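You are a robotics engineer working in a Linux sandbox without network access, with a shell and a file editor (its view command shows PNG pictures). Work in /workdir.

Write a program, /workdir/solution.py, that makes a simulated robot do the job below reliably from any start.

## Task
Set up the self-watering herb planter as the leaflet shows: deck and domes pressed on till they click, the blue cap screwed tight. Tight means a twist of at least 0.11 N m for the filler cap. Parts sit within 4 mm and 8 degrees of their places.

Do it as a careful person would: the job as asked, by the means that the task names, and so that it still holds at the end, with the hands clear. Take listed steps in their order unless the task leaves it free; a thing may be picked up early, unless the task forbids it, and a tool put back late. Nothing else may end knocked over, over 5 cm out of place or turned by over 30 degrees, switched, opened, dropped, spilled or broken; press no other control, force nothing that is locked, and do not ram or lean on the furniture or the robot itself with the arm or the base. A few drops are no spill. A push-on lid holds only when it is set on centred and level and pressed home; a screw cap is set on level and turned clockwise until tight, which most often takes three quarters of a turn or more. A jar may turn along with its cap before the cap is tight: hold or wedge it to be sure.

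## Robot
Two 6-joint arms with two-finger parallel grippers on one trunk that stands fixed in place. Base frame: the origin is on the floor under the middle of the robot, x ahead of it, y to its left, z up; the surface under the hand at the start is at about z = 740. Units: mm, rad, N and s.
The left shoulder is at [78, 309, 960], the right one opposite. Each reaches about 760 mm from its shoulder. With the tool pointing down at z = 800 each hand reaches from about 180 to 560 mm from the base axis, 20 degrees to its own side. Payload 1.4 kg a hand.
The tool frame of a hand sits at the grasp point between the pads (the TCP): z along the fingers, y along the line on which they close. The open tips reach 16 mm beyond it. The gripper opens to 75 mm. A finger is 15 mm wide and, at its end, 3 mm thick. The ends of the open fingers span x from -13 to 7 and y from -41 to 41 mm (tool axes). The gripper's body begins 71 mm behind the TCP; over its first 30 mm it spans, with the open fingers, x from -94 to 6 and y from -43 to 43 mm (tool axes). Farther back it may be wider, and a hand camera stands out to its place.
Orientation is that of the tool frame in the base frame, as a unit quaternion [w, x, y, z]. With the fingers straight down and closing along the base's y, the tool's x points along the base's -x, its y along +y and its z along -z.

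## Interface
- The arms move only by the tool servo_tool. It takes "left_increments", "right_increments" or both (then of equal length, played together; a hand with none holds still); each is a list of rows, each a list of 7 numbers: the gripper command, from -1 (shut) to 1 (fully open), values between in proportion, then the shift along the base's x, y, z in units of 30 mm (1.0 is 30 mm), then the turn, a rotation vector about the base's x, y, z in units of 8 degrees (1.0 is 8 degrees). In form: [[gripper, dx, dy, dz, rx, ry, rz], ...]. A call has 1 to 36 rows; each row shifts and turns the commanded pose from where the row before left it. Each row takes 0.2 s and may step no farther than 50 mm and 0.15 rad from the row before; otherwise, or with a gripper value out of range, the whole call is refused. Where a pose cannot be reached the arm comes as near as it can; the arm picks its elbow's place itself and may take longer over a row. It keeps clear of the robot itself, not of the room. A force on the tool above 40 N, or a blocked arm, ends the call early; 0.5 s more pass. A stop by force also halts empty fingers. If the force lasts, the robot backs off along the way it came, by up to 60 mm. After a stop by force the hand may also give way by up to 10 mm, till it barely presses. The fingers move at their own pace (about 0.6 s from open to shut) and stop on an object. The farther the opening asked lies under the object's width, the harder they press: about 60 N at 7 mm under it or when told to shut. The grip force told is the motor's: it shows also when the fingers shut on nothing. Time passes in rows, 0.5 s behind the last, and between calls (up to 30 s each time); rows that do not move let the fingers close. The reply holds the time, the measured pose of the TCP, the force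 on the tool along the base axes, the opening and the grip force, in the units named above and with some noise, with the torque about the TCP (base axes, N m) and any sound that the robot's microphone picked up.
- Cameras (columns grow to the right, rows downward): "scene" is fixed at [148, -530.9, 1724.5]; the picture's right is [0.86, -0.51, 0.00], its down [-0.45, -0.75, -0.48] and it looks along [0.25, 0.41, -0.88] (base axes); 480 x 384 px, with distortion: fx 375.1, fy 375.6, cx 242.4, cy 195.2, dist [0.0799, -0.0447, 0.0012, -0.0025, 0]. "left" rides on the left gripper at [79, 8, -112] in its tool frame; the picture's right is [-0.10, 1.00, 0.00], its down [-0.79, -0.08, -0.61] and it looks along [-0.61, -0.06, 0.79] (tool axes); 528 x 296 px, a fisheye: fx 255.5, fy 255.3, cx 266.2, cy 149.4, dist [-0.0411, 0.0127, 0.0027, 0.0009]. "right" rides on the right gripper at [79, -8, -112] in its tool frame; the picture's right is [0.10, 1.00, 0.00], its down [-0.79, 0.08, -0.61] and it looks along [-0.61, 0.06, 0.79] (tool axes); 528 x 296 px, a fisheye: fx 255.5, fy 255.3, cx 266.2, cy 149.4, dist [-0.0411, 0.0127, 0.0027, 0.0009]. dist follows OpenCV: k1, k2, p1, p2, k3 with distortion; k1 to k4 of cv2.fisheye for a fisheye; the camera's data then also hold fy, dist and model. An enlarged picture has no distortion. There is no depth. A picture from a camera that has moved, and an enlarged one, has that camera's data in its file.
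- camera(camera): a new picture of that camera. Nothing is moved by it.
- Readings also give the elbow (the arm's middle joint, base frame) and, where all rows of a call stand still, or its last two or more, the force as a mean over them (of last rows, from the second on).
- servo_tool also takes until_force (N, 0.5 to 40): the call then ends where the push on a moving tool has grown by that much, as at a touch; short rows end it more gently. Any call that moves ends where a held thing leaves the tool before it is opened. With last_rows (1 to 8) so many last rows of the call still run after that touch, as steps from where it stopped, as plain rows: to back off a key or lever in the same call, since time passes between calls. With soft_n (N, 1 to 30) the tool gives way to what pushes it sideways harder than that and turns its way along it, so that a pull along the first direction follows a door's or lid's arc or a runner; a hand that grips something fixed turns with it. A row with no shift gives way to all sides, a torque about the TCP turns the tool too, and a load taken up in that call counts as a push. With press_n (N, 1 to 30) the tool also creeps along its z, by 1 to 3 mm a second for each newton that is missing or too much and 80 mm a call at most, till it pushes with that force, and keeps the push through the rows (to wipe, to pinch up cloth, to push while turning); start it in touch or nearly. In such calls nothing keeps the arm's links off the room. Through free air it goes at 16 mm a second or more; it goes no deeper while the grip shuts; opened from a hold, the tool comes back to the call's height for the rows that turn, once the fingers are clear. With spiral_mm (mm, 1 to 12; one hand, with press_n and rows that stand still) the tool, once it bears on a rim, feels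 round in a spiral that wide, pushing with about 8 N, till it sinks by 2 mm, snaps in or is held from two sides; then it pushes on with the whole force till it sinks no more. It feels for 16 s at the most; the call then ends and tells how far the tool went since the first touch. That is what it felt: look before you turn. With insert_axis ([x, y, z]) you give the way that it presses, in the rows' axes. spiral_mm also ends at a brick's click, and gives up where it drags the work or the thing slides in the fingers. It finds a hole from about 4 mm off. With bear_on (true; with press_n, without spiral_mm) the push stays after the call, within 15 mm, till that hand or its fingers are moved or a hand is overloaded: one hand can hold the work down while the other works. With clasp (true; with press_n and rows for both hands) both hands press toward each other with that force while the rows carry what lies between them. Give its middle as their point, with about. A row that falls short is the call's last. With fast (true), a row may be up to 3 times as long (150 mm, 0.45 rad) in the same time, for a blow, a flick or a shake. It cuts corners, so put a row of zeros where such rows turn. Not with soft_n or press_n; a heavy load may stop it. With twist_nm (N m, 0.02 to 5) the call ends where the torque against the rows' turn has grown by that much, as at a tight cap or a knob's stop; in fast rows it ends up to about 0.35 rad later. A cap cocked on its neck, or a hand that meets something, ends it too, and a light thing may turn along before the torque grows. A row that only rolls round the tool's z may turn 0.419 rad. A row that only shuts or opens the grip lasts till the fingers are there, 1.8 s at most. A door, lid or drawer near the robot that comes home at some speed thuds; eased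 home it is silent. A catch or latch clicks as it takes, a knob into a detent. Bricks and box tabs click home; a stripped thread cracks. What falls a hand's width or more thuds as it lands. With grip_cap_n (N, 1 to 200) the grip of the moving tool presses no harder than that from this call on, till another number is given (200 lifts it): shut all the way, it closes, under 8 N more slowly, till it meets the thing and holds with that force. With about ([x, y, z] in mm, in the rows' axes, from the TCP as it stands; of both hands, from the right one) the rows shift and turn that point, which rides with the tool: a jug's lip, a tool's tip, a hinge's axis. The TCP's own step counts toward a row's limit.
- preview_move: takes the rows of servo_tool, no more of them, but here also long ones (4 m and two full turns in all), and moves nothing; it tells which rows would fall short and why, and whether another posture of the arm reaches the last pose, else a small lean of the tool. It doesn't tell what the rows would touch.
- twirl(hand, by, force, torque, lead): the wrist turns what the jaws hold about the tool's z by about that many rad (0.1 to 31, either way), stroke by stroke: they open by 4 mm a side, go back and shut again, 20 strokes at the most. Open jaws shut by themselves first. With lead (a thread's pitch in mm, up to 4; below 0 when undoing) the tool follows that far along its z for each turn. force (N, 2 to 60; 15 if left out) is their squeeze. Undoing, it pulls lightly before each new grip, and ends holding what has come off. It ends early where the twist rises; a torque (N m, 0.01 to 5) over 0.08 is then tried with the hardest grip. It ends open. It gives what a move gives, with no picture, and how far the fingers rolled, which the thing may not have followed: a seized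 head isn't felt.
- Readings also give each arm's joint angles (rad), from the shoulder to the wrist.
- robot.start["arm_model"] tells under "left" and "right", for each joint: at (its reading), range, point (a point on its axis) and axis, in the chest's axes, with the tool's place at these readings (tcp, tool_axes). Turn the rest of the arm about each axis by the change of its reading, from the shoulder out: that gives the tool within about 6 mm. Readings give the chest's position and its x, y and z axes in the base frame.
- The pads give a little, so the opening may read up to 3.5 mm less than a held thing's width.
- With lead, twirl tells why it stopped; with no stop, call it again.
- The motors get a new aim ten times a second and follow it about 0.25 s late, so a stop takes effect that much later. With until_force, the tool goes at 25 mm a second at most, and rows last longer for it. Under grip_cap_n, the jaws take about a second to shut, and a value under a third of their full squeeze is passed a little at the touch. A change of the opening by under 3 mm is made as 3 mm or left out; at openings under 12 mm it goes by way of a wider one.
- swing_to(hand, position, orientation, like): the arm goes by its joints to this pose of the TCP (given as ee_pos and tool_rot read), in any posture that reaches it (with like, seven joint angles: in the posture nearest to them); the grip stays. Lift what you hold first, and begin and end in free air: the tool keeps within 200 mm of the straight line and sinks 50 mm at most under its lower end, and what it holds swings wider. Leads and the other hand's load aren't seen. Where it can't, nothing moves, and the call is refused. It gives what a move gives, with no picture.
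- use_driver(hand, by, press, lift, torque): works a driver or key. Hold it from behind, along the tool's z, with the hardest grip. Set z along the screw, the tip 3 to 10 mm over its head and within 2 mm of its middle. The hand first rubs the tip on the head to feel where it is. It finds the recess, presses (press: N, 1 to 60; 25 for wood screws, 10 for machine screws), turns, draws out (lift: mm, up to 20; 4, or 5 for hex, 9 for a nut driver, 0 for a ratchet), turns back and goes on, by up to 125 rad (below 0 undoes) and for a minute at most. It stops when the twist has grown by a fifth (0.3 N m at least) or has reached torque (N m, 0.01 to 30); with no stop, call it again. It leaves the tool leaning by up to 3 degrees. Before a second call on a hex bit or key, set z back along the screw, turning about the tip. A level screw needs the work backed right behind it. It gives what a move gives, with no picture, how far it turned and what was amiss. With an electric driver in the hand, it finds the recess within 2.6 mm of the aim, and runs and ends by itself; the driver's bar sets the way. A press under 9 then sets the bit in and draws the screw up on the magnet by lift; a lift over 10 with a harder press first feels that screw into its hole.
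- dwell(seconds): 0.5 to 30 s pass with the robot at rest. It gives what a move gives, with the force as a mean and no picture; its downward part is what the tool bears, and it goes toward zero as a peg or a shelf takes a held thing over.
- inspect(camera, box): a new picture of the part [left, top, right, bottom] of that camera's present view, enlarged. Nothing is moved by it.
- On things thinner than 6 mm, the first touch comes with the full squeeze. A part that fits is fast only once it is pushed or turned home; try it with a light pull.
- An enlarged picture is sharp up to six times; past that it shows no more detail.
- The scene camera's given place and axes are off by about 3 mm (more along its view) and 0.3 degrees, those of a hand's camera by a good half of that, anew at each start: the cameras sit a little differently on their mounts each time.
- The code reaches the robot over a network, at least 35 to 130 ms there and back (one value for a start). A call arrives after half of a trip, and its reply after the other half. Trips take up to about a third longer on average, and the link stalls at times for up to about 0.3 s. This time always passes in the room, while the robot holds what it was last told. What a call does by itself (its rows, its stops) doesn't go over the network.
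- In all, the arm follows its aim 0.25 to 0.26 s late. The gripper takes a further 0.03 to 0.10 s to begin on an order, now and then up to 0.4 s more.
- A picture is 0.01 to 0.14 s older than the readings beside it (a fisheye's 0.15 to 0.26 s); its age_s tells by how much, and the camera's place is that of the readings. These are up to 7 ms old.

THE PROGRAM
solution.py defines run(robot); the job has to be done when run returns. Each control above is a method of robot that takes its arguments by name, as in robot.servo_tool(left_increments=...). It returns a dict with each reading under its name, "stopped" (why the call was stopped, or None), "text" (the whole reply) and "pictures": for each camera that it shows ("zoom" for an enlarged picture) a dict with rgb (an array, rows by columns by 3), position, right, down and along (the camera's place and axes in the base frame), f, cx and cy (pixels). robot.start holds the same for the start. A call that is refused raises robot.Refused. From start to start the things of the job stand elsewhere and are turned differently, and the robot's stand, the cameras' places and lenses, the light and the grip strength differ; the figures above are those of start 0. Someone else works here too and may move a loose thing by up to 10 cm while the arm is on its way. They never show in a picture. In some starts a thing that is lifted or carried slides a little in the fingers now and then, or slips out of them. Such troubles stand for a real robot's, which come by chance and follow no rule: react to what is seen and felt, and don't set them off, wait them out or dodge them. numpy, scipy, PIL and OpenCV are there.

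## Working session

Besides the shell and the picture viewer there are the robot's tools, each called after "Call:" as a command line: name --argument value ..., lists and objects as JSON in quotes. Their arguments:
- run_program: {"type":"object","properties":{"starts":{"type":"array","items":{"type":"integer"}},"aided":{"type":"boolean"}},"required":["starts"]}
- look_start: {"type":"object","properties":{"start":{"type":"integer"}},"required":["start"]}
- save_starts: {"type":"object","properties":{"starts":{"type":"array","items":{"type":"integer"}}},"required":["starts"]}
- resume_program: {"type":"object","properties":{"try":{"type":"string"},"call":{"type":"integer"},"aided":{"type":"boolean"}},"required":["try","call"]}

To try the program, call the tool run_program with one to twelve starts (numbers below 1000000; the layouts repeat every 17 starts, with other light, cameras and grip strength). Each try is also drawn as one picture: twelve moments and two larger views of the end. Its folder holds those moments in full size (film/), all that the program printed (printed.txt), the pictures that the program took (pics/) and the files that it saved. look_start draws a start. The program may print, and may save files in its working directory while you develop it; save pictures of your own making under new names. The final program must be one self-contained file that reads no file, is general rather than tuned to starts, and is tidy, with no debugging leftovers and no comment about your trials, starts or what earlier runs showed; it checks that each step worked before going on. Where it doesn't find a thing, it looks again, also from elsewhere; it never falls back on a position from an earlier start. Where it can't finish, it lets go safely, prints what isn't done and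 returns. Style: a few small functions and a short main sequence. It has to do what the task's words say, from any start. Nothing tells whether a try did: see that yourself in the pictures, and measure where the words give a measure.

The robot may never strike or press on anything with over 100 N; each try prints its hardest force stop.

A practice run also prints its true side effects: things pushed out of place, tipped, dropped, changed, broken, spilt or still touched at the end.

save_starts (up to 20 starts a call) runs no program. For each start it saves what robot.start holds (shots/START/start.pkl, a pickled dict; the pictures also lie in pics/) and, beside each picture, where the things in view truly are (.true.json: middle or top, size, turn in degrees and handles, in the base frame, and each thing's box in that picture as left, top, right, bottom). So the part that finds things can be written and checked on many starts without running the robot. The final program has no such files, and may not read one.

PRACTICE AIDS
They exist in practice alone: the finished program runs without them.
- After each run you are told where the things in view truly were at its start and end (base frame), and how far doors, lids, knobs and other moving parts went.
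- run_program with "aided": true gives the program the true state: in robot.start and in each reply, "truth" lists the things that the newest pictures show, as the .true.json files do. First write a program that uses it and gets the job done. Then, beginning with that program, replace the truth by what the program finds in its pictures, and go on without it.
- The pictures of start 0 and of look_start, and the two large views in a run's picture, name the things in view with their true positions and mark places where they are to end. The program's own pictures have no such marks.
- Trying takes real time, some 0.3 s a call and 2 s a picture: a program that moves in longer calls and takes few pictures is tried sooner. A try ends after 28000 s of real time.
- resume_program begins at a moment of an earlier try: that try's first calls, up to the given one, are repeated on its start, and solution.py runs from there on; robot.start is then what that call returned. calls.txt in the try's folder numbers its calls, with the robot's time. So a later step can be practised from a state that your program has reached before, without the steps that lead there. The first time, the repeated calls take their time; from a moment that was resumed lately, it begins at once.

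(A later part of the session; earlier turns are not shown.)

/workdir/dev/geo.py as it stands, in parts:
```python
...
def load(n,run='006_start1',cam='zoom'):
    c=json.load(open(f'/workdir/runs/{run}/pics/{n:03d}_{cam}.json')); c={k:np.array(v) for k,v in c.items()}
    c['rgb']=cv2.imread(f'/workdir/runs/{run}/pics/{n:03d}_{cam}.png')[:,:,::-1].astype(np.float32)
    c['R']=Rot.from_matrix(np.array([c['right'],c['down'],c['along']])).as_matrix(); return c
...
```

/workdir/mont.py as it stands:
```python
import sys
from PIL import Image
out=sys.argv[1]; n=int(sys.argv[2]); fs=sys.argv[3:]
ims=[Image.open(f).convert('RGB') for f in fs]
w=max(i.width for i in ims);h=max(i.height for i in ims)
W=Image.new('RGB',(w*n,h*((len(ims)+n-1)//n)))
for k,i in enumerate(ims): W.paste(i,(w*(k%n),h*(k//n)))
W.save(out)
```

```bash
cd /workdir; ls; ls src dev runs shots; cat src/a_base.py src/b_shapes.py
```

```text
all.png
dev
m.png
mont.py
pics
runs
shots
solution.py
src
start0
dev:
dbg.py
geo.py
kin0.py
x0.py
x1.py
x2.py

runs:
002_start1
003_start1
004_start0
004_start10
004_start11
004_start13
004_start16
004_start17
004_start18
004_start2
004_start3
004_start4
004_start5
004_start7
005_start1
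006_start1
007_start1
007_start2
007_start22

shots:
0
1
10
11
12
13
14
15
16
2
3
4
5
6
7
8
9

src:
a_base.py
b_shapes.py
c_vision.py
"""Sets up the self-watering herb planter in the order of its leaflet.

The scene camera tells roughly where the parts are. Every grasp and every fit is then steered by the
hand's own camera, by matching outlines of the parts' known shapes, since the arms' readings are off.
Poses are 4 x 4 matrices; a part's origin is the middle of its underside. Units: mm, rad, N.
"""
import cv2
import numpy as np
from scipy.optimize import least_squares
from scipy.spatial import ConvexHull
from scipy.spatial.transform import Rotation

TABLE = 740.0
UP = np.array([0.0, 0.0, 1.0])
HANDS = ("left", "right")
norm, inv, rad = np.linalg.norm, np.linalg.inv, np.radians


class Trouble(Exception):
    """A step did not work out."""


# ---------------------------------------------------------------- poses

def turn(vector):
    return cv2.Rodrigues(np.asarray(vector, float))[0]


def turn_vector(matrix):
    return Rotation.from_matrix(matrix).as_rotvec()


def pose(position=(0, 0, 0), axes=None, yaw=0.0):
    result = np.eye(4)
    result[:3, :3] = turn(UP * yaw) if axes is None else axes
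    result[:3, 3] = position
    return result


def nudge(six):
    return pose(six[:3], turn(six[3:]))


def apply(frame, points):
    return np.asarray(points, float) @ frame[:3, :3].T + frame[:3, 3]


def gap(a, b):
    """Shift and turn, in the outer axes, that lead from pose a to pose b."""
    return np.r_[b[:3, 3] - a[:3, 3], turn_vector(b[:3, :3] @ a[:3, :3].T)]


def raised(frame, height):
    return pose(UP * height) @ frame


def yaw_of(frame):
    return np.arctan2(frame[1, 0], frame[0, 0])


def lean(a, b):
    """Angle between the z axes of two poses."""
    return np.arccos(np.clip(a[:3, 2] @ b[:3, 2], -1, 1))


def wrap(angle):
    return (angle + np.pi) % (2 * np.pi) - np.pi


def tool_pose(position, heading, tilt):
    """Fingers that point down, lean toward the heading by tilt, and close on a level line."""
    return pose(position, turn(UP * heading) @ turn([0, -tilt, 0]) @ np.diag([-1.0, 1, -1]))


# ---------------------------------------------------------------- shapes

class Solid:
    """A convex piece of a part."""

    def __init__(self, points, colour=None):
        hull = ConvexHull(points)
        self.colour, self.points = colour, hull.points[hull.vertices]
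        self.planes = np.unique(hull.equations.round(5), axis=0)
        edges = [(np.delete(face, k), i, j) for i, face in enumerate(hull.simplices)
                 for k, j in enumerate(hull.neighbors[i])
                 if i < j and hull.equations[i, :3] @ hull.equations[j, :3] < 0.99999]
        self.ends = hull.points[np.array([edge[0] for edge in edges])]
        self.sides = hull.equations[np.array([edge[1:] for edge in edges])]
        self.middle = (self.points.min(0) + self.points.max(0)) / 2
        self.radius = norm(self.points - self.middle, axis=1).max()

    def outline(self, eye, spacing):
        """Points, tangents and outward directions along the outline seen from eye."""
        facing = self.sides @ np.r_[eye, 1] > 0
        chosen = facing[:, 0] != facing[:, 1]
        start, run = self.ends[chosen, 0], self.ends[chosen, 1] - self.ends[chosen, 0]
        length = norm(run, axis=1)
        total = np.r_[0, np.cumsum(length)]
        along = np.arange(spacing / 2, total[-1], spacing)
        k = np.searchsorted(total, along) - 1
        points = start[k] + run[k] * ((along - total[k]) / length[k])[:, None]
        return points, run[k] / length[k, None], self.sides[chosen][k, :, :3].sum(1)

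    def hides(self, eye, points, margin=0.0, reach=1.0):
        """Which rays from eye meet the piece before they have gone reach times the way to the points."""
        rays = points - eye
        near = norm(np.cross(self.middle - eye, rays), axis=1) < (self.radius + abs(margin) * 2) * norm(rays, axis=1)
        rate = rays[near] @ self.planes[:, :3].T
        rate[np.abs(rate) < 1e-9] = 1e-9
        cut = (margin - self.planes @ np.r_[eye, 1]) / rate
        enter = np.where(rate < 0, cut, 0).max(1, initial=0)
        near[near] = enter < np.where(rate > 0, cut, reach).min(1, initial=reach)
        return near


def circle(x, y, z, radius, count=48):
    angle = np.arange(count) * 2 * np.pi / count
    return np.c_[x + radius * np.cos(angle), y + radius * np.sin(angle), np.full(count, z)]


def lathe(profile, colour=None, x=0.0, y=0.0):
    return Solid(np.vstack([circle(x, y, z, radius) for z, radius in profile]), colour)


def block(xs, ys, zs, colour=None):
    return Solid([(x, y, z) for x in xs for y in ys for z in zs], colour)


def slab(profile, colour):
    """The planter's rounded oblong, drawn in by an inset at each height."""
    return Solid(np.vstack([circle(x * 144, y * 54, z, 6 - inset, 16) for z, inset in profile
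                            for x in (-1, 1) for y in (-1, 1)]), colour)


def rim(points, colour, dark_inside=True):
    """A level edge within a part, anticlockwise, with a darker side: a hole or a socket's top."""
    following = np.roll(points, -1, axis=0)
    tangents = (following - points) / norm(following - points, axis=1)[:, None]
    return (points + following) / 2, tangents, np.cross(tangents, UP) * (-1 if dark_inside else 1), colour


def oblong(x, y, z, a, b):
    corners = np.array([(x - a, y - b, z), (x + a, y - b, z), (x + a, y + b, z), (x - a, y + b, z)])
    return np.vstack([np.linspace(corners[k], corners[(k + 1) % 4], 3 if k % 2 else 6, endpoint=False)
                      for k in range(4)])


class Shape:
    """Solids give the outline; rims lie within it and may be hidden by the walls."""

    def __init__(self, solids, rims=(), walls=(), round_=True):
        self.solids, self.rims, self.walls, self.round = list(solids), list(rims), list(walls), round_
        self.points = np.vstack([solid.points for solid in self.solids])
        self.height = self.points[:, 2].max()
        self.radius = norm(self.points[:, :2], axis=1).max()


CUP_X, CUP_Y, SLOT_Y = (-100.0, -30.0, 40.0), 8.0, -44.0
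FLOAT_XY, NECK_XY, FIN_XY = (110.0, -28.0), (110.0, 22.0), (5.0, 50.0)
FLOOR, RIM, DECK_TOP = 6.0, 65.0, 12.0
DECK_Z = RIM - 9.0
TOP = DECK_Z + DECK_TOP


def trough_body():
    return slab([(0, 5.9), (0.8, 3), (3, 0.8), (6, 0), (RIM - 1.5, 0), (RIM - 0.4, 0.4), (RIM, 1.5)], "trough")


def trough_shape():
    sockets = [(x, CUP_Y, FLOOR + 14, 5.25, 9.5) for x in CUP_X] + [(*FLOAT_XY, FLOOR + 22, 9.6, 14)]
    rims = [rim(circle(x, y, z - 1.5, inner, 24), "trough") for x, y, z, inner, _ in sockets]
    rims += [rim(circle(x, y, z, outer, 32), "trough", False) for x, y, z, _, outer in sockets]
    walls = [block((-150, 150), (s * 56, s * 61), (0, RIM + 1)) for s in (-1, 1)]
    walls += [block((s * 146, s * 151), (-60, 60), (0, RIM + 1)) for s in (-1, 1)]
    return Shape([trough_body()], rims, walls, False)


def deck_shape(z=0.0, more=()):
    top = z + DECK_TOP
    fin = Solid([(FIN_XY[0] + x * (35 - a), FIN_XY[1] + y * (4 - b), top + h) for x in (-1, 1) for y in (-1, 1)
                 for h, a, b in ((0, 0, 1), (0, 1, 0), (21, 0, 1), (21, 1, 0), (22, 1, 1))], "deck")
    fittings = [fin, lathe([(top, 13), (top + 12, 13)], "deck", *NECK_XY)]
    fittings += [block((x - 10.4, x + 10.4), (SLOT_Y - 6.9, SLOT_Y + 6.9), (top, top + 14), "deck") for x in CUP_X]
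    rims = [rim(oblong(x, SLOT_Y, top + 12.7, 6.4, 2.9), "deck") for x in CUP_X]
    rims += [rim(circle(*NECK_XY, top + 12, 8.9, 24), "deck")]
    return Shape([slab([(top - 3, 0), (top, 0)], "deck"), *fittings, *more], rims, [fin], False)


def marker_shape(colour):
    stem = Solid([(x * (6 - c), y * (2.5 - c), z) for x in (-1, 1) for y in (-1, 1)
                  for z, c in ((0, 0.8), (0.8, 0), (25, 0))], colour)
    return Shape([block((-18, 18), (-2.5, 2.5), (24, 44), colour), stem], round_=False)


MARKERS = ("basil", "thyme", "mint")
SHAPES = {
    "trough": trough_shape(),
    "deck": deck_shape(),
    "planter": deck_shape(DECK_Z, [trough_body()]),
    "wick": Shape([lathe([(0, 4.2), (0.8, 5), (39.2, 5), (40, 4.2)], "wick")]),
    "float": Shape([lathe([(0, 8), (1, 9), (16, 9), (17, 8)], "float"),
                    lathe([(16, 3), (81.3, 3), (82, 2.3)], "float")]),
    "cup": Shape([lathe([(0, 18.3), (1, 19.2), (29, 19.2)], "cup"), lathe([(28, 25), (31, 25)], "cup"),
                  lathe([(30, 20), (42, 20), (43, 19.2)], "cup")]),
    "pellet": Shape([lathe([(0, 15.2), (0.8, 16), (47, 16)], "pellet")]),
    "dome": Shape([lathe([(0, 24), (36, 24), (40, 23), (43.5, 20), (45, 15)], "dome")]),
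    "cap": Shape([lathe([(0, 16), (14, 16), (15, 15)], "cap")]),
    **{name: marker_shape(name) for name in MARKERS},
}

# Cross sections of a finger: place along the tool's z, its back edge in x, its thickness.
FINGER = ((16, -7, 3), (0, -19, 6), (-14, -31, 11), (-30, -48, 22), (-42, -70, 31), (-62, -94, 32))
FINGER_PIECES = [Solid([(x, y, z) for z, back, thick in pair for x in (6.5, back) for y in (0, thick)])
                 for pair in zip(FINGER, FINGER[1:])]
PALM = block((-94, 6), (-46, 46), (-105, -60))


def gripper_pieces(tool, opening):
    """The solids of a gripper, each with its pose."""
    mirror = np.diag([1.0, -1, 1, 1])
    return [(PALM, tool)] + [(piece, tool @ side @ pose((0, opening / 2, 0)))
                             for side in (np.eye(4), mirror) for piece in FINGER_PIECES]
```

```bash
cd /workdir; cat src/c_vision.py; cat dev/dbg.py dev/x0.py dev/kin0.py dev/x1.py dev/x2.py
```

```text
# ---------------------------------------------------------------- seeing

WOOD = np.array([0.22, -0.45])
# Each colour as ranges of log(red / green), log(blue / green) and log(green), all taken against the table's.
COLOURS = {
    "trough": ((-0.75, -0.24), (-0.12, 0.42), (-1.9, 0.6)),
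    "deck": ((-0.30, -0.08), (0.22, 0.58), (-0.35, 1.2)),
    "wick": ((0.17, 0.58), (-0.18, 0.25), (-1.3, 0.25)),
    "float": ((0.62, 3.0), (-0.3, 0.9), (-3.0, 0.1)),
    "cup": ((-0.45, -0.07), (0.24, 0.8), (-4.0, -0.72)),
    "pellet": ((-0.07, 0.28), (0.10, 0.45), (-2.4, -0.55)),
    "dome": ((-0.42, -0.06), (0.08, 0.6), (-0.5, 0.45)),
    "cap": ((-1.6, -0.45), (0.72, 2.0), (-2.4, 0.2)),
    "basil": ((-1.8, -0.55), (-0.6, 0.25), (-1.4, 0.3)),
    "thyme": ((-0.05, 0.7), (0.68, 1.9), (-2.0, 0.0)),
    "mint": ((-0.2, 0.15), (-2.6, -0.45), (-0.6, 0.7)),
}


def tones(rgb):
    log = np.log(rgb + 4)
    return np.stack([log[..., 0] - log[..., 1], log[..., 2] - log[..., 1], log[..., 1]], -1)


def sample(image, pixels):
    flat = pixels.reshape(len(pixels), -1, 2).astype(np.float32)
    values = cv2.remap(image, flat, None, cv2.INTER_LINEAR, borderMode=cv2.BORDER_REPLICATE)
    return values.reshape(pixels.shape[:-1] + image.shape[2:])


def camera_pose(picture):
    axes = np.array([picture["right"], picture["down"], picture["along"]], float).T
    return pose(picture["position"], Rotation.from_matrix(axes).as_matrix())


def project(lens, points):
    """Pixels of points that are given in the camera's axes."""
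    x, y, z = np.moveaxis(points, -1, 0)
    k = lens.get("dist")
    if lens.get("model") == "fisheye":
        off = np.hypot(x, y) + 1e-9
        angle = np.arctan2(off, z)
        scale = angle * np.polyval([k[3], k[2], k[1], k[0], 1], angle ** 2) / off
    else:
        scale = 1 / np.maximum(z, 1.0)
        if k is not None:
            scale = scale * np.polyval([k[1], k[0], 1], np.minimum((x * x + y * y) * scale ** 2, 1.0))
    return np.stack([lens["cx"] + lens["f"] * x * scale, lens["cy"] + lens.get("fy", lens["f"]) * y * scale], -1)


class View:
    """A picture, with the table's tone in it to judge colours by."""

    def __init__(self, picture, wood=None):
        self.lens = picture
        self.rgb = cv2.GaussianBlur(picture["rgb"].astype(np.float32), (0, 0), 0.7)
        self.tones = tones(cv2.GaussianBlur(self.rgb, (0, 0), 0.7))
        self.size = np.array(self.rgb.shape[1::-1])
        self.masks = {}
        tint = WOOD if wood is None else wood[:2]
        flat = self.tones[::2, ::2].reshape(-1, 3)
        woody = flat[(np.abs(flat[:, :2] - tint) < (0.08, 0.14)).all(1) & (flat[:, 2] > 4)]
        if len(woody) > (0 if wood is None else 0.1 * len(flat)):
            wood = np.r_[np.median(woody[:, :2], axis=0), np.percentile(woody[:, 2], 60)]
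        self.wood = np.r_[WOOD, 4.8] if wood is None else wood

    def mask(self, colour):
        """How well each pixel has that colour, from 0 to 1."""
        if colour not in self.masks:
            low, high = np.array(COLOURS[colour]).T
            tone = self.tones - self.wood
            inside = np.minimum(tone - low, high - tone) / (0.06, 0.08, 0.2) + 0.5
            self.masks[colour] = np.clip(inside, 0, 1).prod(-1).astype(np.float32)
        return self.masks[colour]

    def shows(self, points, border=3):
        pixels = project(self.lens, points)
        return (points[:, 2] > 10) & (pixels > border).all(1) & (pixels < self.size - 1 - border).all(1)


def edge_points(view, shape, placed, hiders=(), step=5.0):
    """The visible edges of a shape whose pose in the camera's axes is placed.

    Gives points (in the shape's axes), their pixels, the image normals toward the outer or darker side,
    each point's colour and whether it lies on a rim. Hiders are solids with poses in the camera's axes."""
    eye = inv(placed)[:3, 3]
    distance = norm(shape.points - eye, axis=1).mean()
    spacing = np.clip(step * distance / view.lens["f"], shape.radius / 60, max(shape.radius / 8, 1.5))
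    groups = []
    for solid in shape.solids:
        points, tangents, outward = solid.outline(eye, spacing)
        keep = view.shows(apply(placed, points))
        for other in shape.solids:
            if other is not solid:
                keep[keep] = ~other.hides(eye, points[keep], 0.3, 9.0 if other.colour == solid.colour else 0.98)
        groups.append((points[keep], tangents[keep], outward[keep], solid.colour, False))
    for points, tangents, outward, colour in shape.rims:
        keep = view.shows(apply(placed, points)) & (eye[2] - points[:, 2] > 0.25 * norm(eye - points, axis=1))
        for wall in shape.walls:
            keep[keep] = ~wall.hides(eye, points[keep])
        groups.append((points[keep], tangents[keep], outward[keep], colour, True))
    points, tangents, outward = (np.vstack([group[k] for group in groups]) for k in range(3))
    colours, on_rim = (np.concatenate([np.full(len(group[0]), group[k]) for group in groups]) for k in (3, 4))
    keep = np.ones(len(points), bool)
    for solid, frame in hiders:
        local = inv(frame)
        keep[keep] = ~solid.hides(local[:3, 3], apply(local @ placed, points[keep]), 1.0)
    points = points[keep]
    pixels = project(view.lens, apply(placed, points))
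    along, out = (project(view.lens, apply(placed, points + 0.1 * way[keep])) - pixels for way in (tangents, outward))
    normals = along[:, ::-1] * (1, -1) / (norm(along, axis=1)[:, None] + 1e-9)
    normals *= np.sign((normals * out).sum(1))[:, None]
    return points, pixels, normals, colours[keep], on_rim[keep]


def edge_strength(view, pixels, normals, colours, on_rim, offsets):
    """How much the picture looks like each edge at offsets (half a pixel apart) along its normal."""
    spots = pixels[:, None] + offsets[None, :, None] * normals[:, None]
    value = np.sqrt(sample(view.rgb, spots) + 2)
    change = np.zeros(value.shape)
    change[:, 2:-2] = value[:, 4:] - value[:, :-4]
    own = np.zeros(value.shape[:2])
    for colour in set(colours):
        own[colours == colour] = sample(view.mask(colour), spots[colours == colour])
    inner = np.maximum(np.roll(own, 4, axis=1), np.roll(own, 7, axis=1))
    outer = np.minimum(np.roll(own, -5, axis=1), np.roll(own, -8, axis=1))
    slope = np.where(on_rim[:, None], np.maximum(-change.sum(2), 0) / 1.73, norm(change, axis=2))
    weight = np.where(on_rim[:, None], inner, inner * (1 - 0.85 * outer))
    weight[:, :8] = weight[:, -8:] = 0
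    return slope, weight


def match_edges(view, shape, placed, hiders, span):
    """For each visible edge point the three likeliest places of the edge within span pixels."""
    points, pixels, normals, colours, on_rim = edge_points(view, shape, placed, hiders)
    if not len(points):
        return None
    offsets = np.arange(-np.ceil(span) - 4, np.ceil(span) + 4.1, 0.5)
    slope, weight = edge_strength(view, pixels, normals, colours, on_rim, offsets)
    before, after = np.roll(slope, 1, axis=1), np.roll(slope, -1, axis=1)
    score = np.where((slope >= before) & (slope > after), weight * slope ** 2 / (slope ** 2 + 0.5 ** 2), 0)
    best = np.argsort(-score, axis=1)[:, :3]
    score, slope, before, after = (np.take_along_axis(v, best, 1) for v in (score, slope, before, after))
    places = offsets[best] + 0.25 * (after - before) / np.maximum(2 * slope - before - after, 1e-6)
    return view, points, normals, places + (pixels * normals).sum(1)[:, None], np.where(score > 0.12, score, 0)


def slide_onto(view, shape, placed, hiders, span):
    """Turns the line of sight by up to span pixels till the shape's outline lies on its colour."""
    _, pixels, normals, colours, on_rim = edge_points(view, shape, placed, hiders, 8.0)
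    if (~on_rim).sum() < 8:
        return placed
    step = max(1.5, span / 20)
    grid = np.arange(-span, span + 0.1, step)
    shifts = np.stack(np.meshgrid(grid, grid), -1).reshape(-1, 2)
    score = -0.1 * (~on_rim).sum() * (norm(shifts, axis=1) / span) ** 2
    for colour in set(colours[~on_rim]):
        chosen = (colours == colour) & ~on_rim
        mask = cv2.GaussianBlur(view.mask(colour), (0, 0), step / 2)
        for side in (1, -1):
            spots = (pixels - side * (1 + step) * normals)[chosen][:, None] + shifts
            score += side * sample(mask, spots).sum(0)
    lens, middle = view.lens, pixels.mean(0)
    old, new = (np.r_[(p - (lens["cx"], lens["cy"])) / lens["f"], 1] for p in (middle, middle + shifts[score.argmax()]))
    return pose(axes=turn(np.cross(old, new) / norm(old) / norm(new))) @ placed


def fit_shape(views, shape, guess, doubt, hiders=(), span=8.0, prior=None):
    """Fits a shape's pose (in the camera's axes) to the edges in pictures from one place.

    Doubt is how far (mm, rad, in the shape's own axes) the pose may lie from the prior, or else the guess.
    Gives the pose, the share of the edges that were found, and the pose's covariance."""
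    placed, prior = guess.copy(), guess if prior is None else prior
    stiffness = np.diag(1 / np.asarray(doubt, float) ** 2)
    for width in np.geomspace(max(span, 3.0), 2.0, 5):
        matches = [m for m in (match_edges(view, shape, placed, hiders, width) for view in views) if m]
        if not matches:
            return guess, 0.0, inv(stiffness)
        for scale in np.geomspace(width / 1.5, max(width / 4, 0.6), 4):
            rows, misses, weights = [], [], []
            for view, points, normals, places, scores in matches:
                def across(frame):
                    return (project(view.lens, apply(frame, points)) * normals).sum(1)
                now = across(placed)
                rows.append(np.stack([(across(placed @ nudge(d)) - now) / 1e-4 for d in np.eye(6) * 1e-4], 1))
                miss = places - now[:, None]
                weight = scores / (1 + (miss / scale) ** 2) ** 2
                best = weight.argmax(1)[:, None]
                misses.append(np.take_along_axis(miss, best, 1)[:, 0])
                weights.append(np.take_along_axis(weight, best, 1)[:, 0])
            rows, misses, weights = np.vstack(rows), np.concatenate(misses), np.concatenate(weights)
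            trust = weights / max(scale, 1.0) ** 2
            information = rows.T @ (rows * trust[:, None]) + stiffness
            pull = rows.T @ (misses * trust) + stiffness @ gap(np.eye(4), inv(placed) @ prior)
            placed = placed @ nudge(np.linalg.solve(information, pull))
    return placed, ((weights > 0) & (np.abs(misses) < 1.5)).sum() / max(len(misses), 20), inv(information)


import pickle, json, glob
np.set_printoptions(precision=2,suppress=True,linewidth=220)
def overlay(view,items,hiders=(),im=None):
    im=view.lens['rgb'].copy() if im is None else im
    for shape,placed in items:
        pts,px,n,c,r=edge_points(view,shape,placed,hiders)
        for u in px.round().astype(int): im[u[1],u[0]]=(255,0,255)
    return im
def show(ims,n,fn='/workdir/m.png',s=1):
    h=max(i.shape[0] for i in ims);w=max(i.shape[1] for i in ims); W=np.zeros((h*((len(ims)+n-1)//n),w*n,3),np.uint8)
    for k,i in enumerate(ims): W[h*(k//n):h*(k//n)+i.shape[0],w*(k%n):w*(k%n)+i.shape[1]]=i
    cv2.imwrite(fn,cv2.resize(W[:,:,::-1],None,fx=s,fy=s,interpolation=cv2.INTER_AREA))
def rpose(r,h):
    w,x,y,z=r[h+'_tool_rot']; return pose(r[h+'_ee_pos'],Rotation.from_quat([x,y,z,w]).as_matrix())
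import numpy as np, pickle, time
from scipy.spatial.transform import Rotation as Rot
np.set_printoptions(precision=2,suppress=True,linewidth=200)
LOG=[]
def pose(r,h):
    w,x,y,z=r[h+'_tool_rot']
    return np.array(r[h+'_ee_pos']),Rot.from_quat([x,y,z,w]).as_matrix()
def ori(az,tilt):
    return Rot.from_euler('ZY',[az,-tilt],degrees=True).as_matrix()@np.diag([-1.,1,-1])
class X:
    def __init__(s,robot): s.robot=robot; s.r=robot.start
    def call(s,name,**k):
        t=time.time(); r=getattr(s.robot,name)(**k); LOG.append((name,k,r))
        if 'left_ee_pos' in r: s.r=r
        s.dt=time.time()-t
        return r
    def rows(s,h,rows,**k): return s.call('servo_tool',**{h+'_increments':[list(map(float,x)) for x in rows]},**k)
    def go(s,h,p,R,g=1,step=30,**k):
        p0,R0=pose(s.r,h); d=np.array(p)-p0; w=Rot.from_matrix(R@R0.T).as_rotvec()
        n=int(max(1,np.ceil(np.linalg.norm(d)/step),np.ceil(np.linalg.norm(w)/.12)))
        r=s.rows(h,[[g,*(d/n/30),*(np.degrees(w)/n/8)]]*n,**k)
        p1,R1=pose(r,h)
        print('go',h,np.array(p),'err',p1-p,np.degrees(Rot.from_matrix(R1@R.T).as_rotvec()),'F',r[h+'_ft_force'],r['stopped'],'%.1fs'%s.dt)
        return r
    def save(s): pickle.dump(LOG,open('log.pkl','wb'))
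IDX=[0,1,3,4,5,6]
def rotv(v): return Rot.from_rotvec(v).as_matrix()
def logm(R): return Rot.from_matrix(R).as_rotvec()
class Kin:
    def __init__(s,start,h):
        m=start['arm_model'][h]
        s.q0=np.array(m['at'])[IDX]; s.rng=np.array(m['range'])[IDX]
        c=np.array([0,0,960.])
        s.pt=np.array(m['point'])[IDX]+c; a=np.array(m['axis'])[IDX]; s.ax=a/np.linalg.norm(a,axis=1)[:,None]
        s.p0=np.array(m['tcp'])+c; s.R0=Rot.from_matrix(np.array(m['tool_axes']).T).as_matrix()
    def fk(s,q,jac=False):
        R=np.eye(3);t=np.zeros(3);A=[];P=[]
        for i in range(6):
            A.append(R@s.ax[i]);P.append(R@s.pt[i]+t)
            Ri=rotv(s.ax[i]*(q[i]-s.q0[i])); t=t+R@(s.pt[i]-Ri@s.pt[i]); R=R@Ri
        p=R@s.p0+t;R=R@s.R0
        if not jac: return p,R
        A=np.array(A);P=np.array(P)
        return p,R,np.vstack([np.cross(A,p-P).T,A.T]),P
    def ik(s,p,R,q,n=60):
        q=np.array(q,float);W=np.array([1,1,1,200,200,200.])
        for _ in range(n):
            p1,R1,J,_=s.fk(q,True); e=np.r_[p-p1,logm(R@R1.T)]*W
            if np.linalg.norm(e)<.01: break
            J=J*W[:,None]; d=np.linalg.solve(J.T@J+np.eye(6)*4,J.T@e); q=np.clip(q+d*min(1,.3/np.abs(d).max()),s.rng[:,0],s.rng[:,1])
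        return q,np.linalg.norm(e)
def project(c,P):
    d=np.atleast_2d(np.array(P,float))-c['position']; x,y,z=d@c['right'],d@c['down'],d@c['along']
    m=c.get('model'); k=c.get('dist'); 
    if m=='fisheye':
        r=np.hypot(x,y)+1e-9; t=np.arctan2(r,z); s=t*(1+k[0]*t**2+k[1]*t**4+k[2]*t**6+k[3]*t**8)/r; x,y=x*s,y*s
    else:
        x,y=x/z,y/z
        if m=='radial':
            r=x*x+y*y; s=1+k[0]*r+k[1]*r*r+k[4]*r**3
            x,y=x*s+2*k[2]*x*y+k[3]*(r+2*x*x),y*s+k[2]*(r+2*y*y)+2*k[3]*x*y
    return np.stack([c['cx']+c['f']*x,c['cy']+c.get('fy',c['f'])*y],-1)
def zoom(x,cam,P,rad,c=None):
    c=c or x.robot.start['pictures'][cam]
    u=project(c,P)[0]; w=c['f']*rad/np.linalg.norm(np.array(P)-c['position']); H,W=c['rgb'].shape[:2]
    b=[int(max(0,u[0]-w)),int(max(0,u[1]-w)),int(min(W,u[0]+w)),int(min(H,u[1]+w))]
    try: return x.call('inspect',camera=cam,box=b)['pictures']['zoom']
    except Exception as e: print(e)
def snap(x,h): return x.call('camera',camera=h)['pictures'][h]
def quat(R):
    x,y,z,w=Rot.from_matrix(R).as_quat(); return [float(w),float(x),float(y),float(z)]
class A:
    def __init__(s,x,h): s.x=x;s.h=h;s.K=Kin(x.robot.start,h);s.qc=s.K.q0.copy()
    def swing(s,p,R):
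        s.x.call('swing_to',hand=s.h,position=list(map(float,p)),orientation=quat(R)); s.qc=s.K.ik(np.array(p),R,s.qc)[0]
    def goq(s,q,g=1,rest=2,n=1,**k):
        p0,R0=s.K.fk(s.qc);p1,R1=s.K.fk(q)
        n=int(max(n,np.ceil(np.linalg.norm(p1-p0)/30),np.ceil(np.linalg.norm(logm(R1@R0.T))/.1)))
        rows=[]
        for i in range(1,n+1):
            p,R=s.K.fk(s.qc+(q-s.qc)*i/n); rows.append([g,*((p-p0)/30),*np.degrees(logm(R@R0.T))/8]);p0,R0=p,R
        r=s.x.rows(s.h,rows+[[g,0,0,0,0,0,0]]*rest,**k); s.qc=q.copy(); r['qc']=q.copy(); r['h']=s.h; return r
```

View /workdir/start0/pics/000_scene.png

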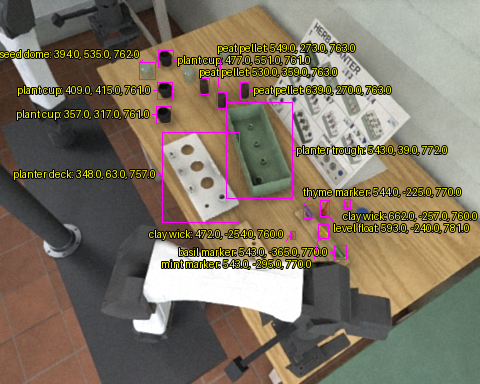

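```bash
cd /workdir; ls runs/006_start1/pics | tr '\n' ' '; echo; ls runs/004_start0/pics | tr '\n' ' '; echo; ls shots/0 shots/0/pics; python -c "
import json,glob
for s in range(17):
    t=json.load(open(glob.glob(f'shots/{s}/pics/*scene.true.json')[0]))
    if s==0: print(json.dumps(t)[:700])
"; cat runs/006_start1/printed.txt | tail -30 | cut -c1-250
```

```text
000_left.json 000_left.png 000_right.json 000_right.png 000_scene.json 000_scene.png 001_zoom.json 001_zoom.png 002_zoom.json 002_zoom.png 003_zoom.json 003_zoom.png 004_zoom.json 004_zoom.png 005_zoom.json 005_zoom.png 006_zoom.json 006_zoom.png 007_zoom.json 007_zoom.png 008_zoom.json 008_zoom.png 009_zoom.json 009_zoom.png 010_zoom.json 010_zoom.png 011_zoom.json 011_zoom.png 012_zoom.json 012_zoom.png 015_right.json 015_right.png 016_zoom.json 016_zoom.png 020_right.json 020_right.png 021_zoom.json 021_zoom.png 024_right.json 024_right.png 025_zoom.json 025_zoom.png 029_right.json 029_right.png 030_zoom.json 030_zoom.png 033_right.json 033_right.png 037_right.json 037_right.png 038_zoom.json 038_zoom.png 041_right.json 041_right.png 042_zoom.json 042_zoom.png 046_right.json 046_right.png 047_zoom.json 047_zoom.png 050_right.json 050_right.png 051_zoom.json 051_zoom.png 055_right.json 055_right.png 056_zoom.json 056_zoom.png 057_zoom.json 057_zoom.png 060_right.json 060_right.png 061_zoom.json 061_zoom.png 065_right.json 065_right.png 066_zoom.json 066_zoom.png 069_right.json 069_right.png 070_zoom.json 070_zoom.png 075_left.json 075_left.png 076_zoom.json 076_zoom.png 080_left.json 080_left.png 081_zoom.json 081_zoom.png 084_left.json 084_left.png 085_zoom.json 085_zoom.png 089_left.json 089_left.png 090_zoom.json 090_zoom.png 094_left.json 094_left.png 095_zoom.json 095_zoom.png 098_left.json 098_left.png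 099_zoom.json 099_zoom.png 100_zoom.json 100_zoom.png 104_left.json 104_left.png 105_zoom.json 105_zoom.png 108_left.json 108_left.png 109_zoom.json 109_zoom.png 113_left.json 113_left.png 114_zoom.json 114_zoom.png 
000_left.json 000_left.png 000_right.json 000_right.png 000_scene.json 000_scene.png 001_zoom.json 001_zoom.png 
shots/0:
pics
start.pkl

shots/0/pics:
000_left.json
000_left.png
000_left.true.json
000_right.json
000_right.png
000_right.true.json
000_scene.json
000_scene.png
000_scene.true.json
{"time_s": 0.0, "things": [{"name": "planter trough", "centre": [543.0, 39.0, 772.0], "size": [300.0, 120.0, 65.0], "yaw": -106.0, "tilt": 0, "foot_top_z": [740.0, 805.0], "box": [226, 102, 292, 198]}, {"name": "clay wick", "centre": [308.0, -324.0, 760.0], "size": [10.0, 10.0, 40.0], "yaw": 63.0, "tilt": 0, "foot_top_z": [740.0, 780.0]}, {"name": "plant cup", "centre": [409.0, 415.0, 761.0], "size": [50.0, 50.0, 43.0], "yaw": 84.0, "tilt": 0, "foot_top_z": [740.0, 783.0], "box": [157, 82, 172, 99]}, {"name": "peat pellet", "centre": [530.0, 359.0, 763.0], "size": [32.0, 32.0, 47.0], "yaw": 117.0, "tilt": 0, "foot_top_z": [740.0, 787.0], "box": [199, 78, 209, 94]}, {"name": "basil marker", "
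go right [ 400 -380  850] err [-2.9 -3.   7.7] [-0.76  0.66  1.03] F [0.8, -1.2, 2.9] None 3.4s
go right [ 400 -290  800] err [-0.2  3.8 -3.7] [1.1  0.34 0.77] F [0.3, -0.9, 2.0] None 2.3s
go right [ 490 -238  850] err [5.8 2.1 3. ] [ 0.62 -3.02  0.37] F [-4.9, -1.4, 0.8] None 1.7s
go right [ 560 -300  830] err [-8.5  0.2 -2.4] [-0.25  2.37 -2.24] F [-7.7, 0.9, 1.2] None 2.7s
go right [ 520 -300  900] err [ 17.1   2.4 -12.2] [-0.02 -2.6   0.11] F [-1.0, 1.4, -3.0] None 2.0s
go right [ 400 -100  860] err [ 2.8 -7.  14.9] [ 0.57 -2.63  2.29] F [-7.2, -3.4, -1.0] None 3.1s
go right [370 -60 800] err [0.2 3.3 6.5] [ 0.24  1.58 -2.87] F [0.7, 0.4, 2.4] None 2.0s
go right [370   0 850] err [ 1.  -3.3 -3.9] [-0.27 -1.75 -1.45] F [-5.9, -4.9, -0.4] None 2.4s
go right [520 -60 900] err [-1.7  4.7  4. ] [ 0.94 -0.94  3.57] F [-8.6, -5.3, -2.0] None 2.5s
go right [520 -60 840] err [-1.6  3.4  5.6] [-0.09  1.21  0.61] F [0.1, 0.7, 2.1] None 1.6s
go right [530   0 850] err [ -3.   -7.1 -14.4] [-1.41  1.88 -2.87] F [3.8, 4.3, 0.1] None 1.8s
go right [480 -80 900] err [ -5.5   3.5 -19.2] [0.21 1.17 2.89] F [-0.3, 0.0, -2.4] None 3.1s
go right [500 -50 900] err [ 9.6 -6.1 26.6] [ 2.33 -1.95 -4.28] F [-11.6, -6.3, -3.0] None 3.3s
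go right [ 300 -350  950] err [  4.5   5.6 -10.3] [2.06 0.11 1.37] F [5.0, -0.2, 0.4] None 5.7s
go left [380 496 830] err [-2.7 -0.8  6.6] [0.42 1.36 0.89] F [1.2, -0.5, 2.3] None 4.2s
go left [430 496 830] err [10.3  1.5 -5.3] [-0.34 -4.36 -1.38] F [-5.1, -2.9, -1.1] None 1.4s
go left [430 312 830] err [ -9.9  -2.2 -13.1] [-0.45  4.46 -1.43] F [4.0, 0.5, -0.8] None 3.6s
go left [320 400 830] err [10.1  3.2  1. ] [ 1.26 -2.17  2.64] F [5.3, 0.9, -1.2] None 3.0s
go left [340 100 850] err [-2.3 -2.4  5.3] [-1.72 -0.51 -1.59] F [-4.9, 2.4, -0.2] None 4.7s
go left [330  70 790] err [-2.8 -0.4  4.6] [ 0.49  1.79 -1.83] F [1.3, 0.4, 2.6] None 2.4s
go left [520 130 900] err [ 3.6 -0.9  2.6] [ 0.12 -3.5   2.6 ] F [-6.6, 3.7, -1.0] None 2.8s
go left [530 100 840] err [-5.6  9.4 -1.1] [1.04 2.24 0.7 ] F [-8.4, 4.2, -0.1] None 2.5s
go left [530  30 850] err [ -1.6  -1.9 -17.4] [ 1.32  1.57 -2.  ] F [8.2, -4.7, -0.1] None 2.3s
```

```bash
cd /workdir; P=runs/006_start1/pics; python mont.py m.png 3 $P/015_right.png $P/029_right.png $P/046_right.png $P/055_right.png $P/060_right.png $P/065_right.png $P/075_left.png $P/084_left.png $P/094_left.png; python - <<'E'
import json,glob
for s in range(17):
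    t=json.load(open(glob.glob(f'/workdir/shots/{s}/pics/*scene.true.json')[0]))
    d={}
    for th in t['things']:
        d.setdefault(th['name'].split()[-1] if 'marker' not in th['name'] else th['name'][0:2],[]).append('%d,%d'%tuple(th['centre'][:2])+(',%d'%th['yaw'] if th['name'].split()[-1] in('trough','deck') else ''))
    print(s,' | '.join(k+' '+' '.join(v) for k,v in sorted(d.items()) if k not in('th',)))
E
```

```text
0 ba 543,-365 | cup 409,415 357,317 477,551 | deck 348,63,-92 | dome 394,535 | float 593,-240 | mi 543,-295 | pellet 530,359 639,270 549,273 | trough 543,39,-106 | wick 308,-324 472,-254 662,-257
1 ba 580,-336 | cup 619,278 421,418 395,496 | deck 358,45,-93 | dome 448,312 | float 521,-238 | mi 579,-266 | pellet 341,355 573,365 305,407 | trough 530,33,-93 | wick 516,-196 439,-386 766,-260
2 ba 567,-225 | cup 484,482 572,662 382,662 | deck 352,128,-94 | dome 304,515 | float 457,-74 | mi 559,-155 | pellet 527,385 617,328 636,563 | trough 548,124,87 | wick 479,-257 544,-325 288,-262
3 ba 574,-352 | cup 657,268 417,258 626,385 | deck 362,52,-89 | dome 528,291 | float 431,-234 | mi 564,-282 | pellet 348,468 732,499 281,333 | trough 521,26,86 | wick 422,-161 511,-152 269,-199
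4 ba 502,-310 | cup 259,268 384,332 269,410 | deck 285,42,-90 | dome 527,282 | float 397,-193 | mi 504,-240 | pellet 284,514 606,362 690,430 | trough 520,35,85 | wick 233,-174 538,-371 364,-134
5 ba 575,-353 | cup 308,403 534,469 458,198 | deck 347,-21,-96 | dome 549,223 | float 454,-145 | mi 580,-284 | pellet 617,429 352,245 468,293 | trough 572,-6,-98 | wick 689,-443 417,-219 452,-3
6 ba 570,-311 | cup 594,564 315,279 381,472 | deck 352,47,-90 | dome 610,288 | float 433,-150 | mi 547,-245 | pellet 474,321 509,260 406,263 | trough 554,61,-93 | wick 417,-242 309,-181 575,-396
7 ba 686,-375 | cup 398,209 323,380 431,477 | deck 361,-31,-89 | dome 547,231 | float 499,-188 | mi 678,-306 | pellet 472,409 352,309 357,502 | trough 548,6,-105 | wick 275,-91 402,-381 539,-442
8 ba 526,-464 | cup 588,170 452,331 369,385 | deck 344,-21,-86 | dome 657,445 | float 505,-256 | mi 527,-394 | pellet 344,220 373,318 431,225 | trough 536,-45,-83 | wick 425,-203 421,-429 713,-374
9 ba 524,-463 | cup 409,297 741,155 567,181 | deck 353,1,-76 | dome 728,238 | float 418,-195 | mi 532,-393 | pellet 656,376 639,111 495,150 | trough 524,-48,-90 | wick 300,-345 536,-253 380,-417
10 ba 524,-299 | cup 484,286 365,305 554,488 | deck 370,72,86 | dome 629,297 | float 440,-187 | mi 523,-229 | pellet 627,10 623,105 352,388 | trough 524,52,-90 | wick 424,-253 590,-200 572,-328
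11 ba 624,-306 | cup 738,410 562,270 552,542 | deck 349,66,-93 | dome 451,359 | float 536,-198 | mi 625,-236 | pellet 318,373 347,313 429,255 | trough 515,41,-94 | wick 440,-362 282,-136 612,-79
12 ba 631,-219 | cup 365,571 636,294 373,287 | deck 351,36,-90 | dome 363,388 | float 438,-185 | mi 624,-150 | pellet 558,365 448,328 564,304 | trough 506,76,-90 | wick 570,-361 297,-251 292,-306
13 ba 541,-319 | cup 438,362 363,344 338,521 | deck 355,64,-99 | dome 520,392 | float 480,-195 | mi 562,-252 | pellet 419,453 711,423 573,237 | trough 515,38,-91 | wick 691,-222 427,-180 464,-135
14 ba 522,-450 | cup 309,202 387,454 516,353 | deck 373,-43,-93 | dome 496,254 | float 458,-320 | mi 518,-380 | pellet 423,211 633,298 363,305 | trough 549,-69,-81 | wick 548,-249 429,-371 280,-131
15 ba 573,-419 | cup 418,221 590,133 340,386 | deck 342,6,-93 | dome 417,337 | float 438,-287 | mi 553,-352 | pellet 572,311 615,-41 478,146 | trough 510,-74,-90 | wick 407,-419 656,-403 482,-378
16 ba 528,-398 | cup 502,244 330,519 308,439 | deck 361,-15,-91 | dome 418,374 | float 462,-264 | mi 533,-328 | pellet 574,203 303,231 759,356 | trough 540,-21,-90 | wick 572,-196 423,-398 627,-310
```

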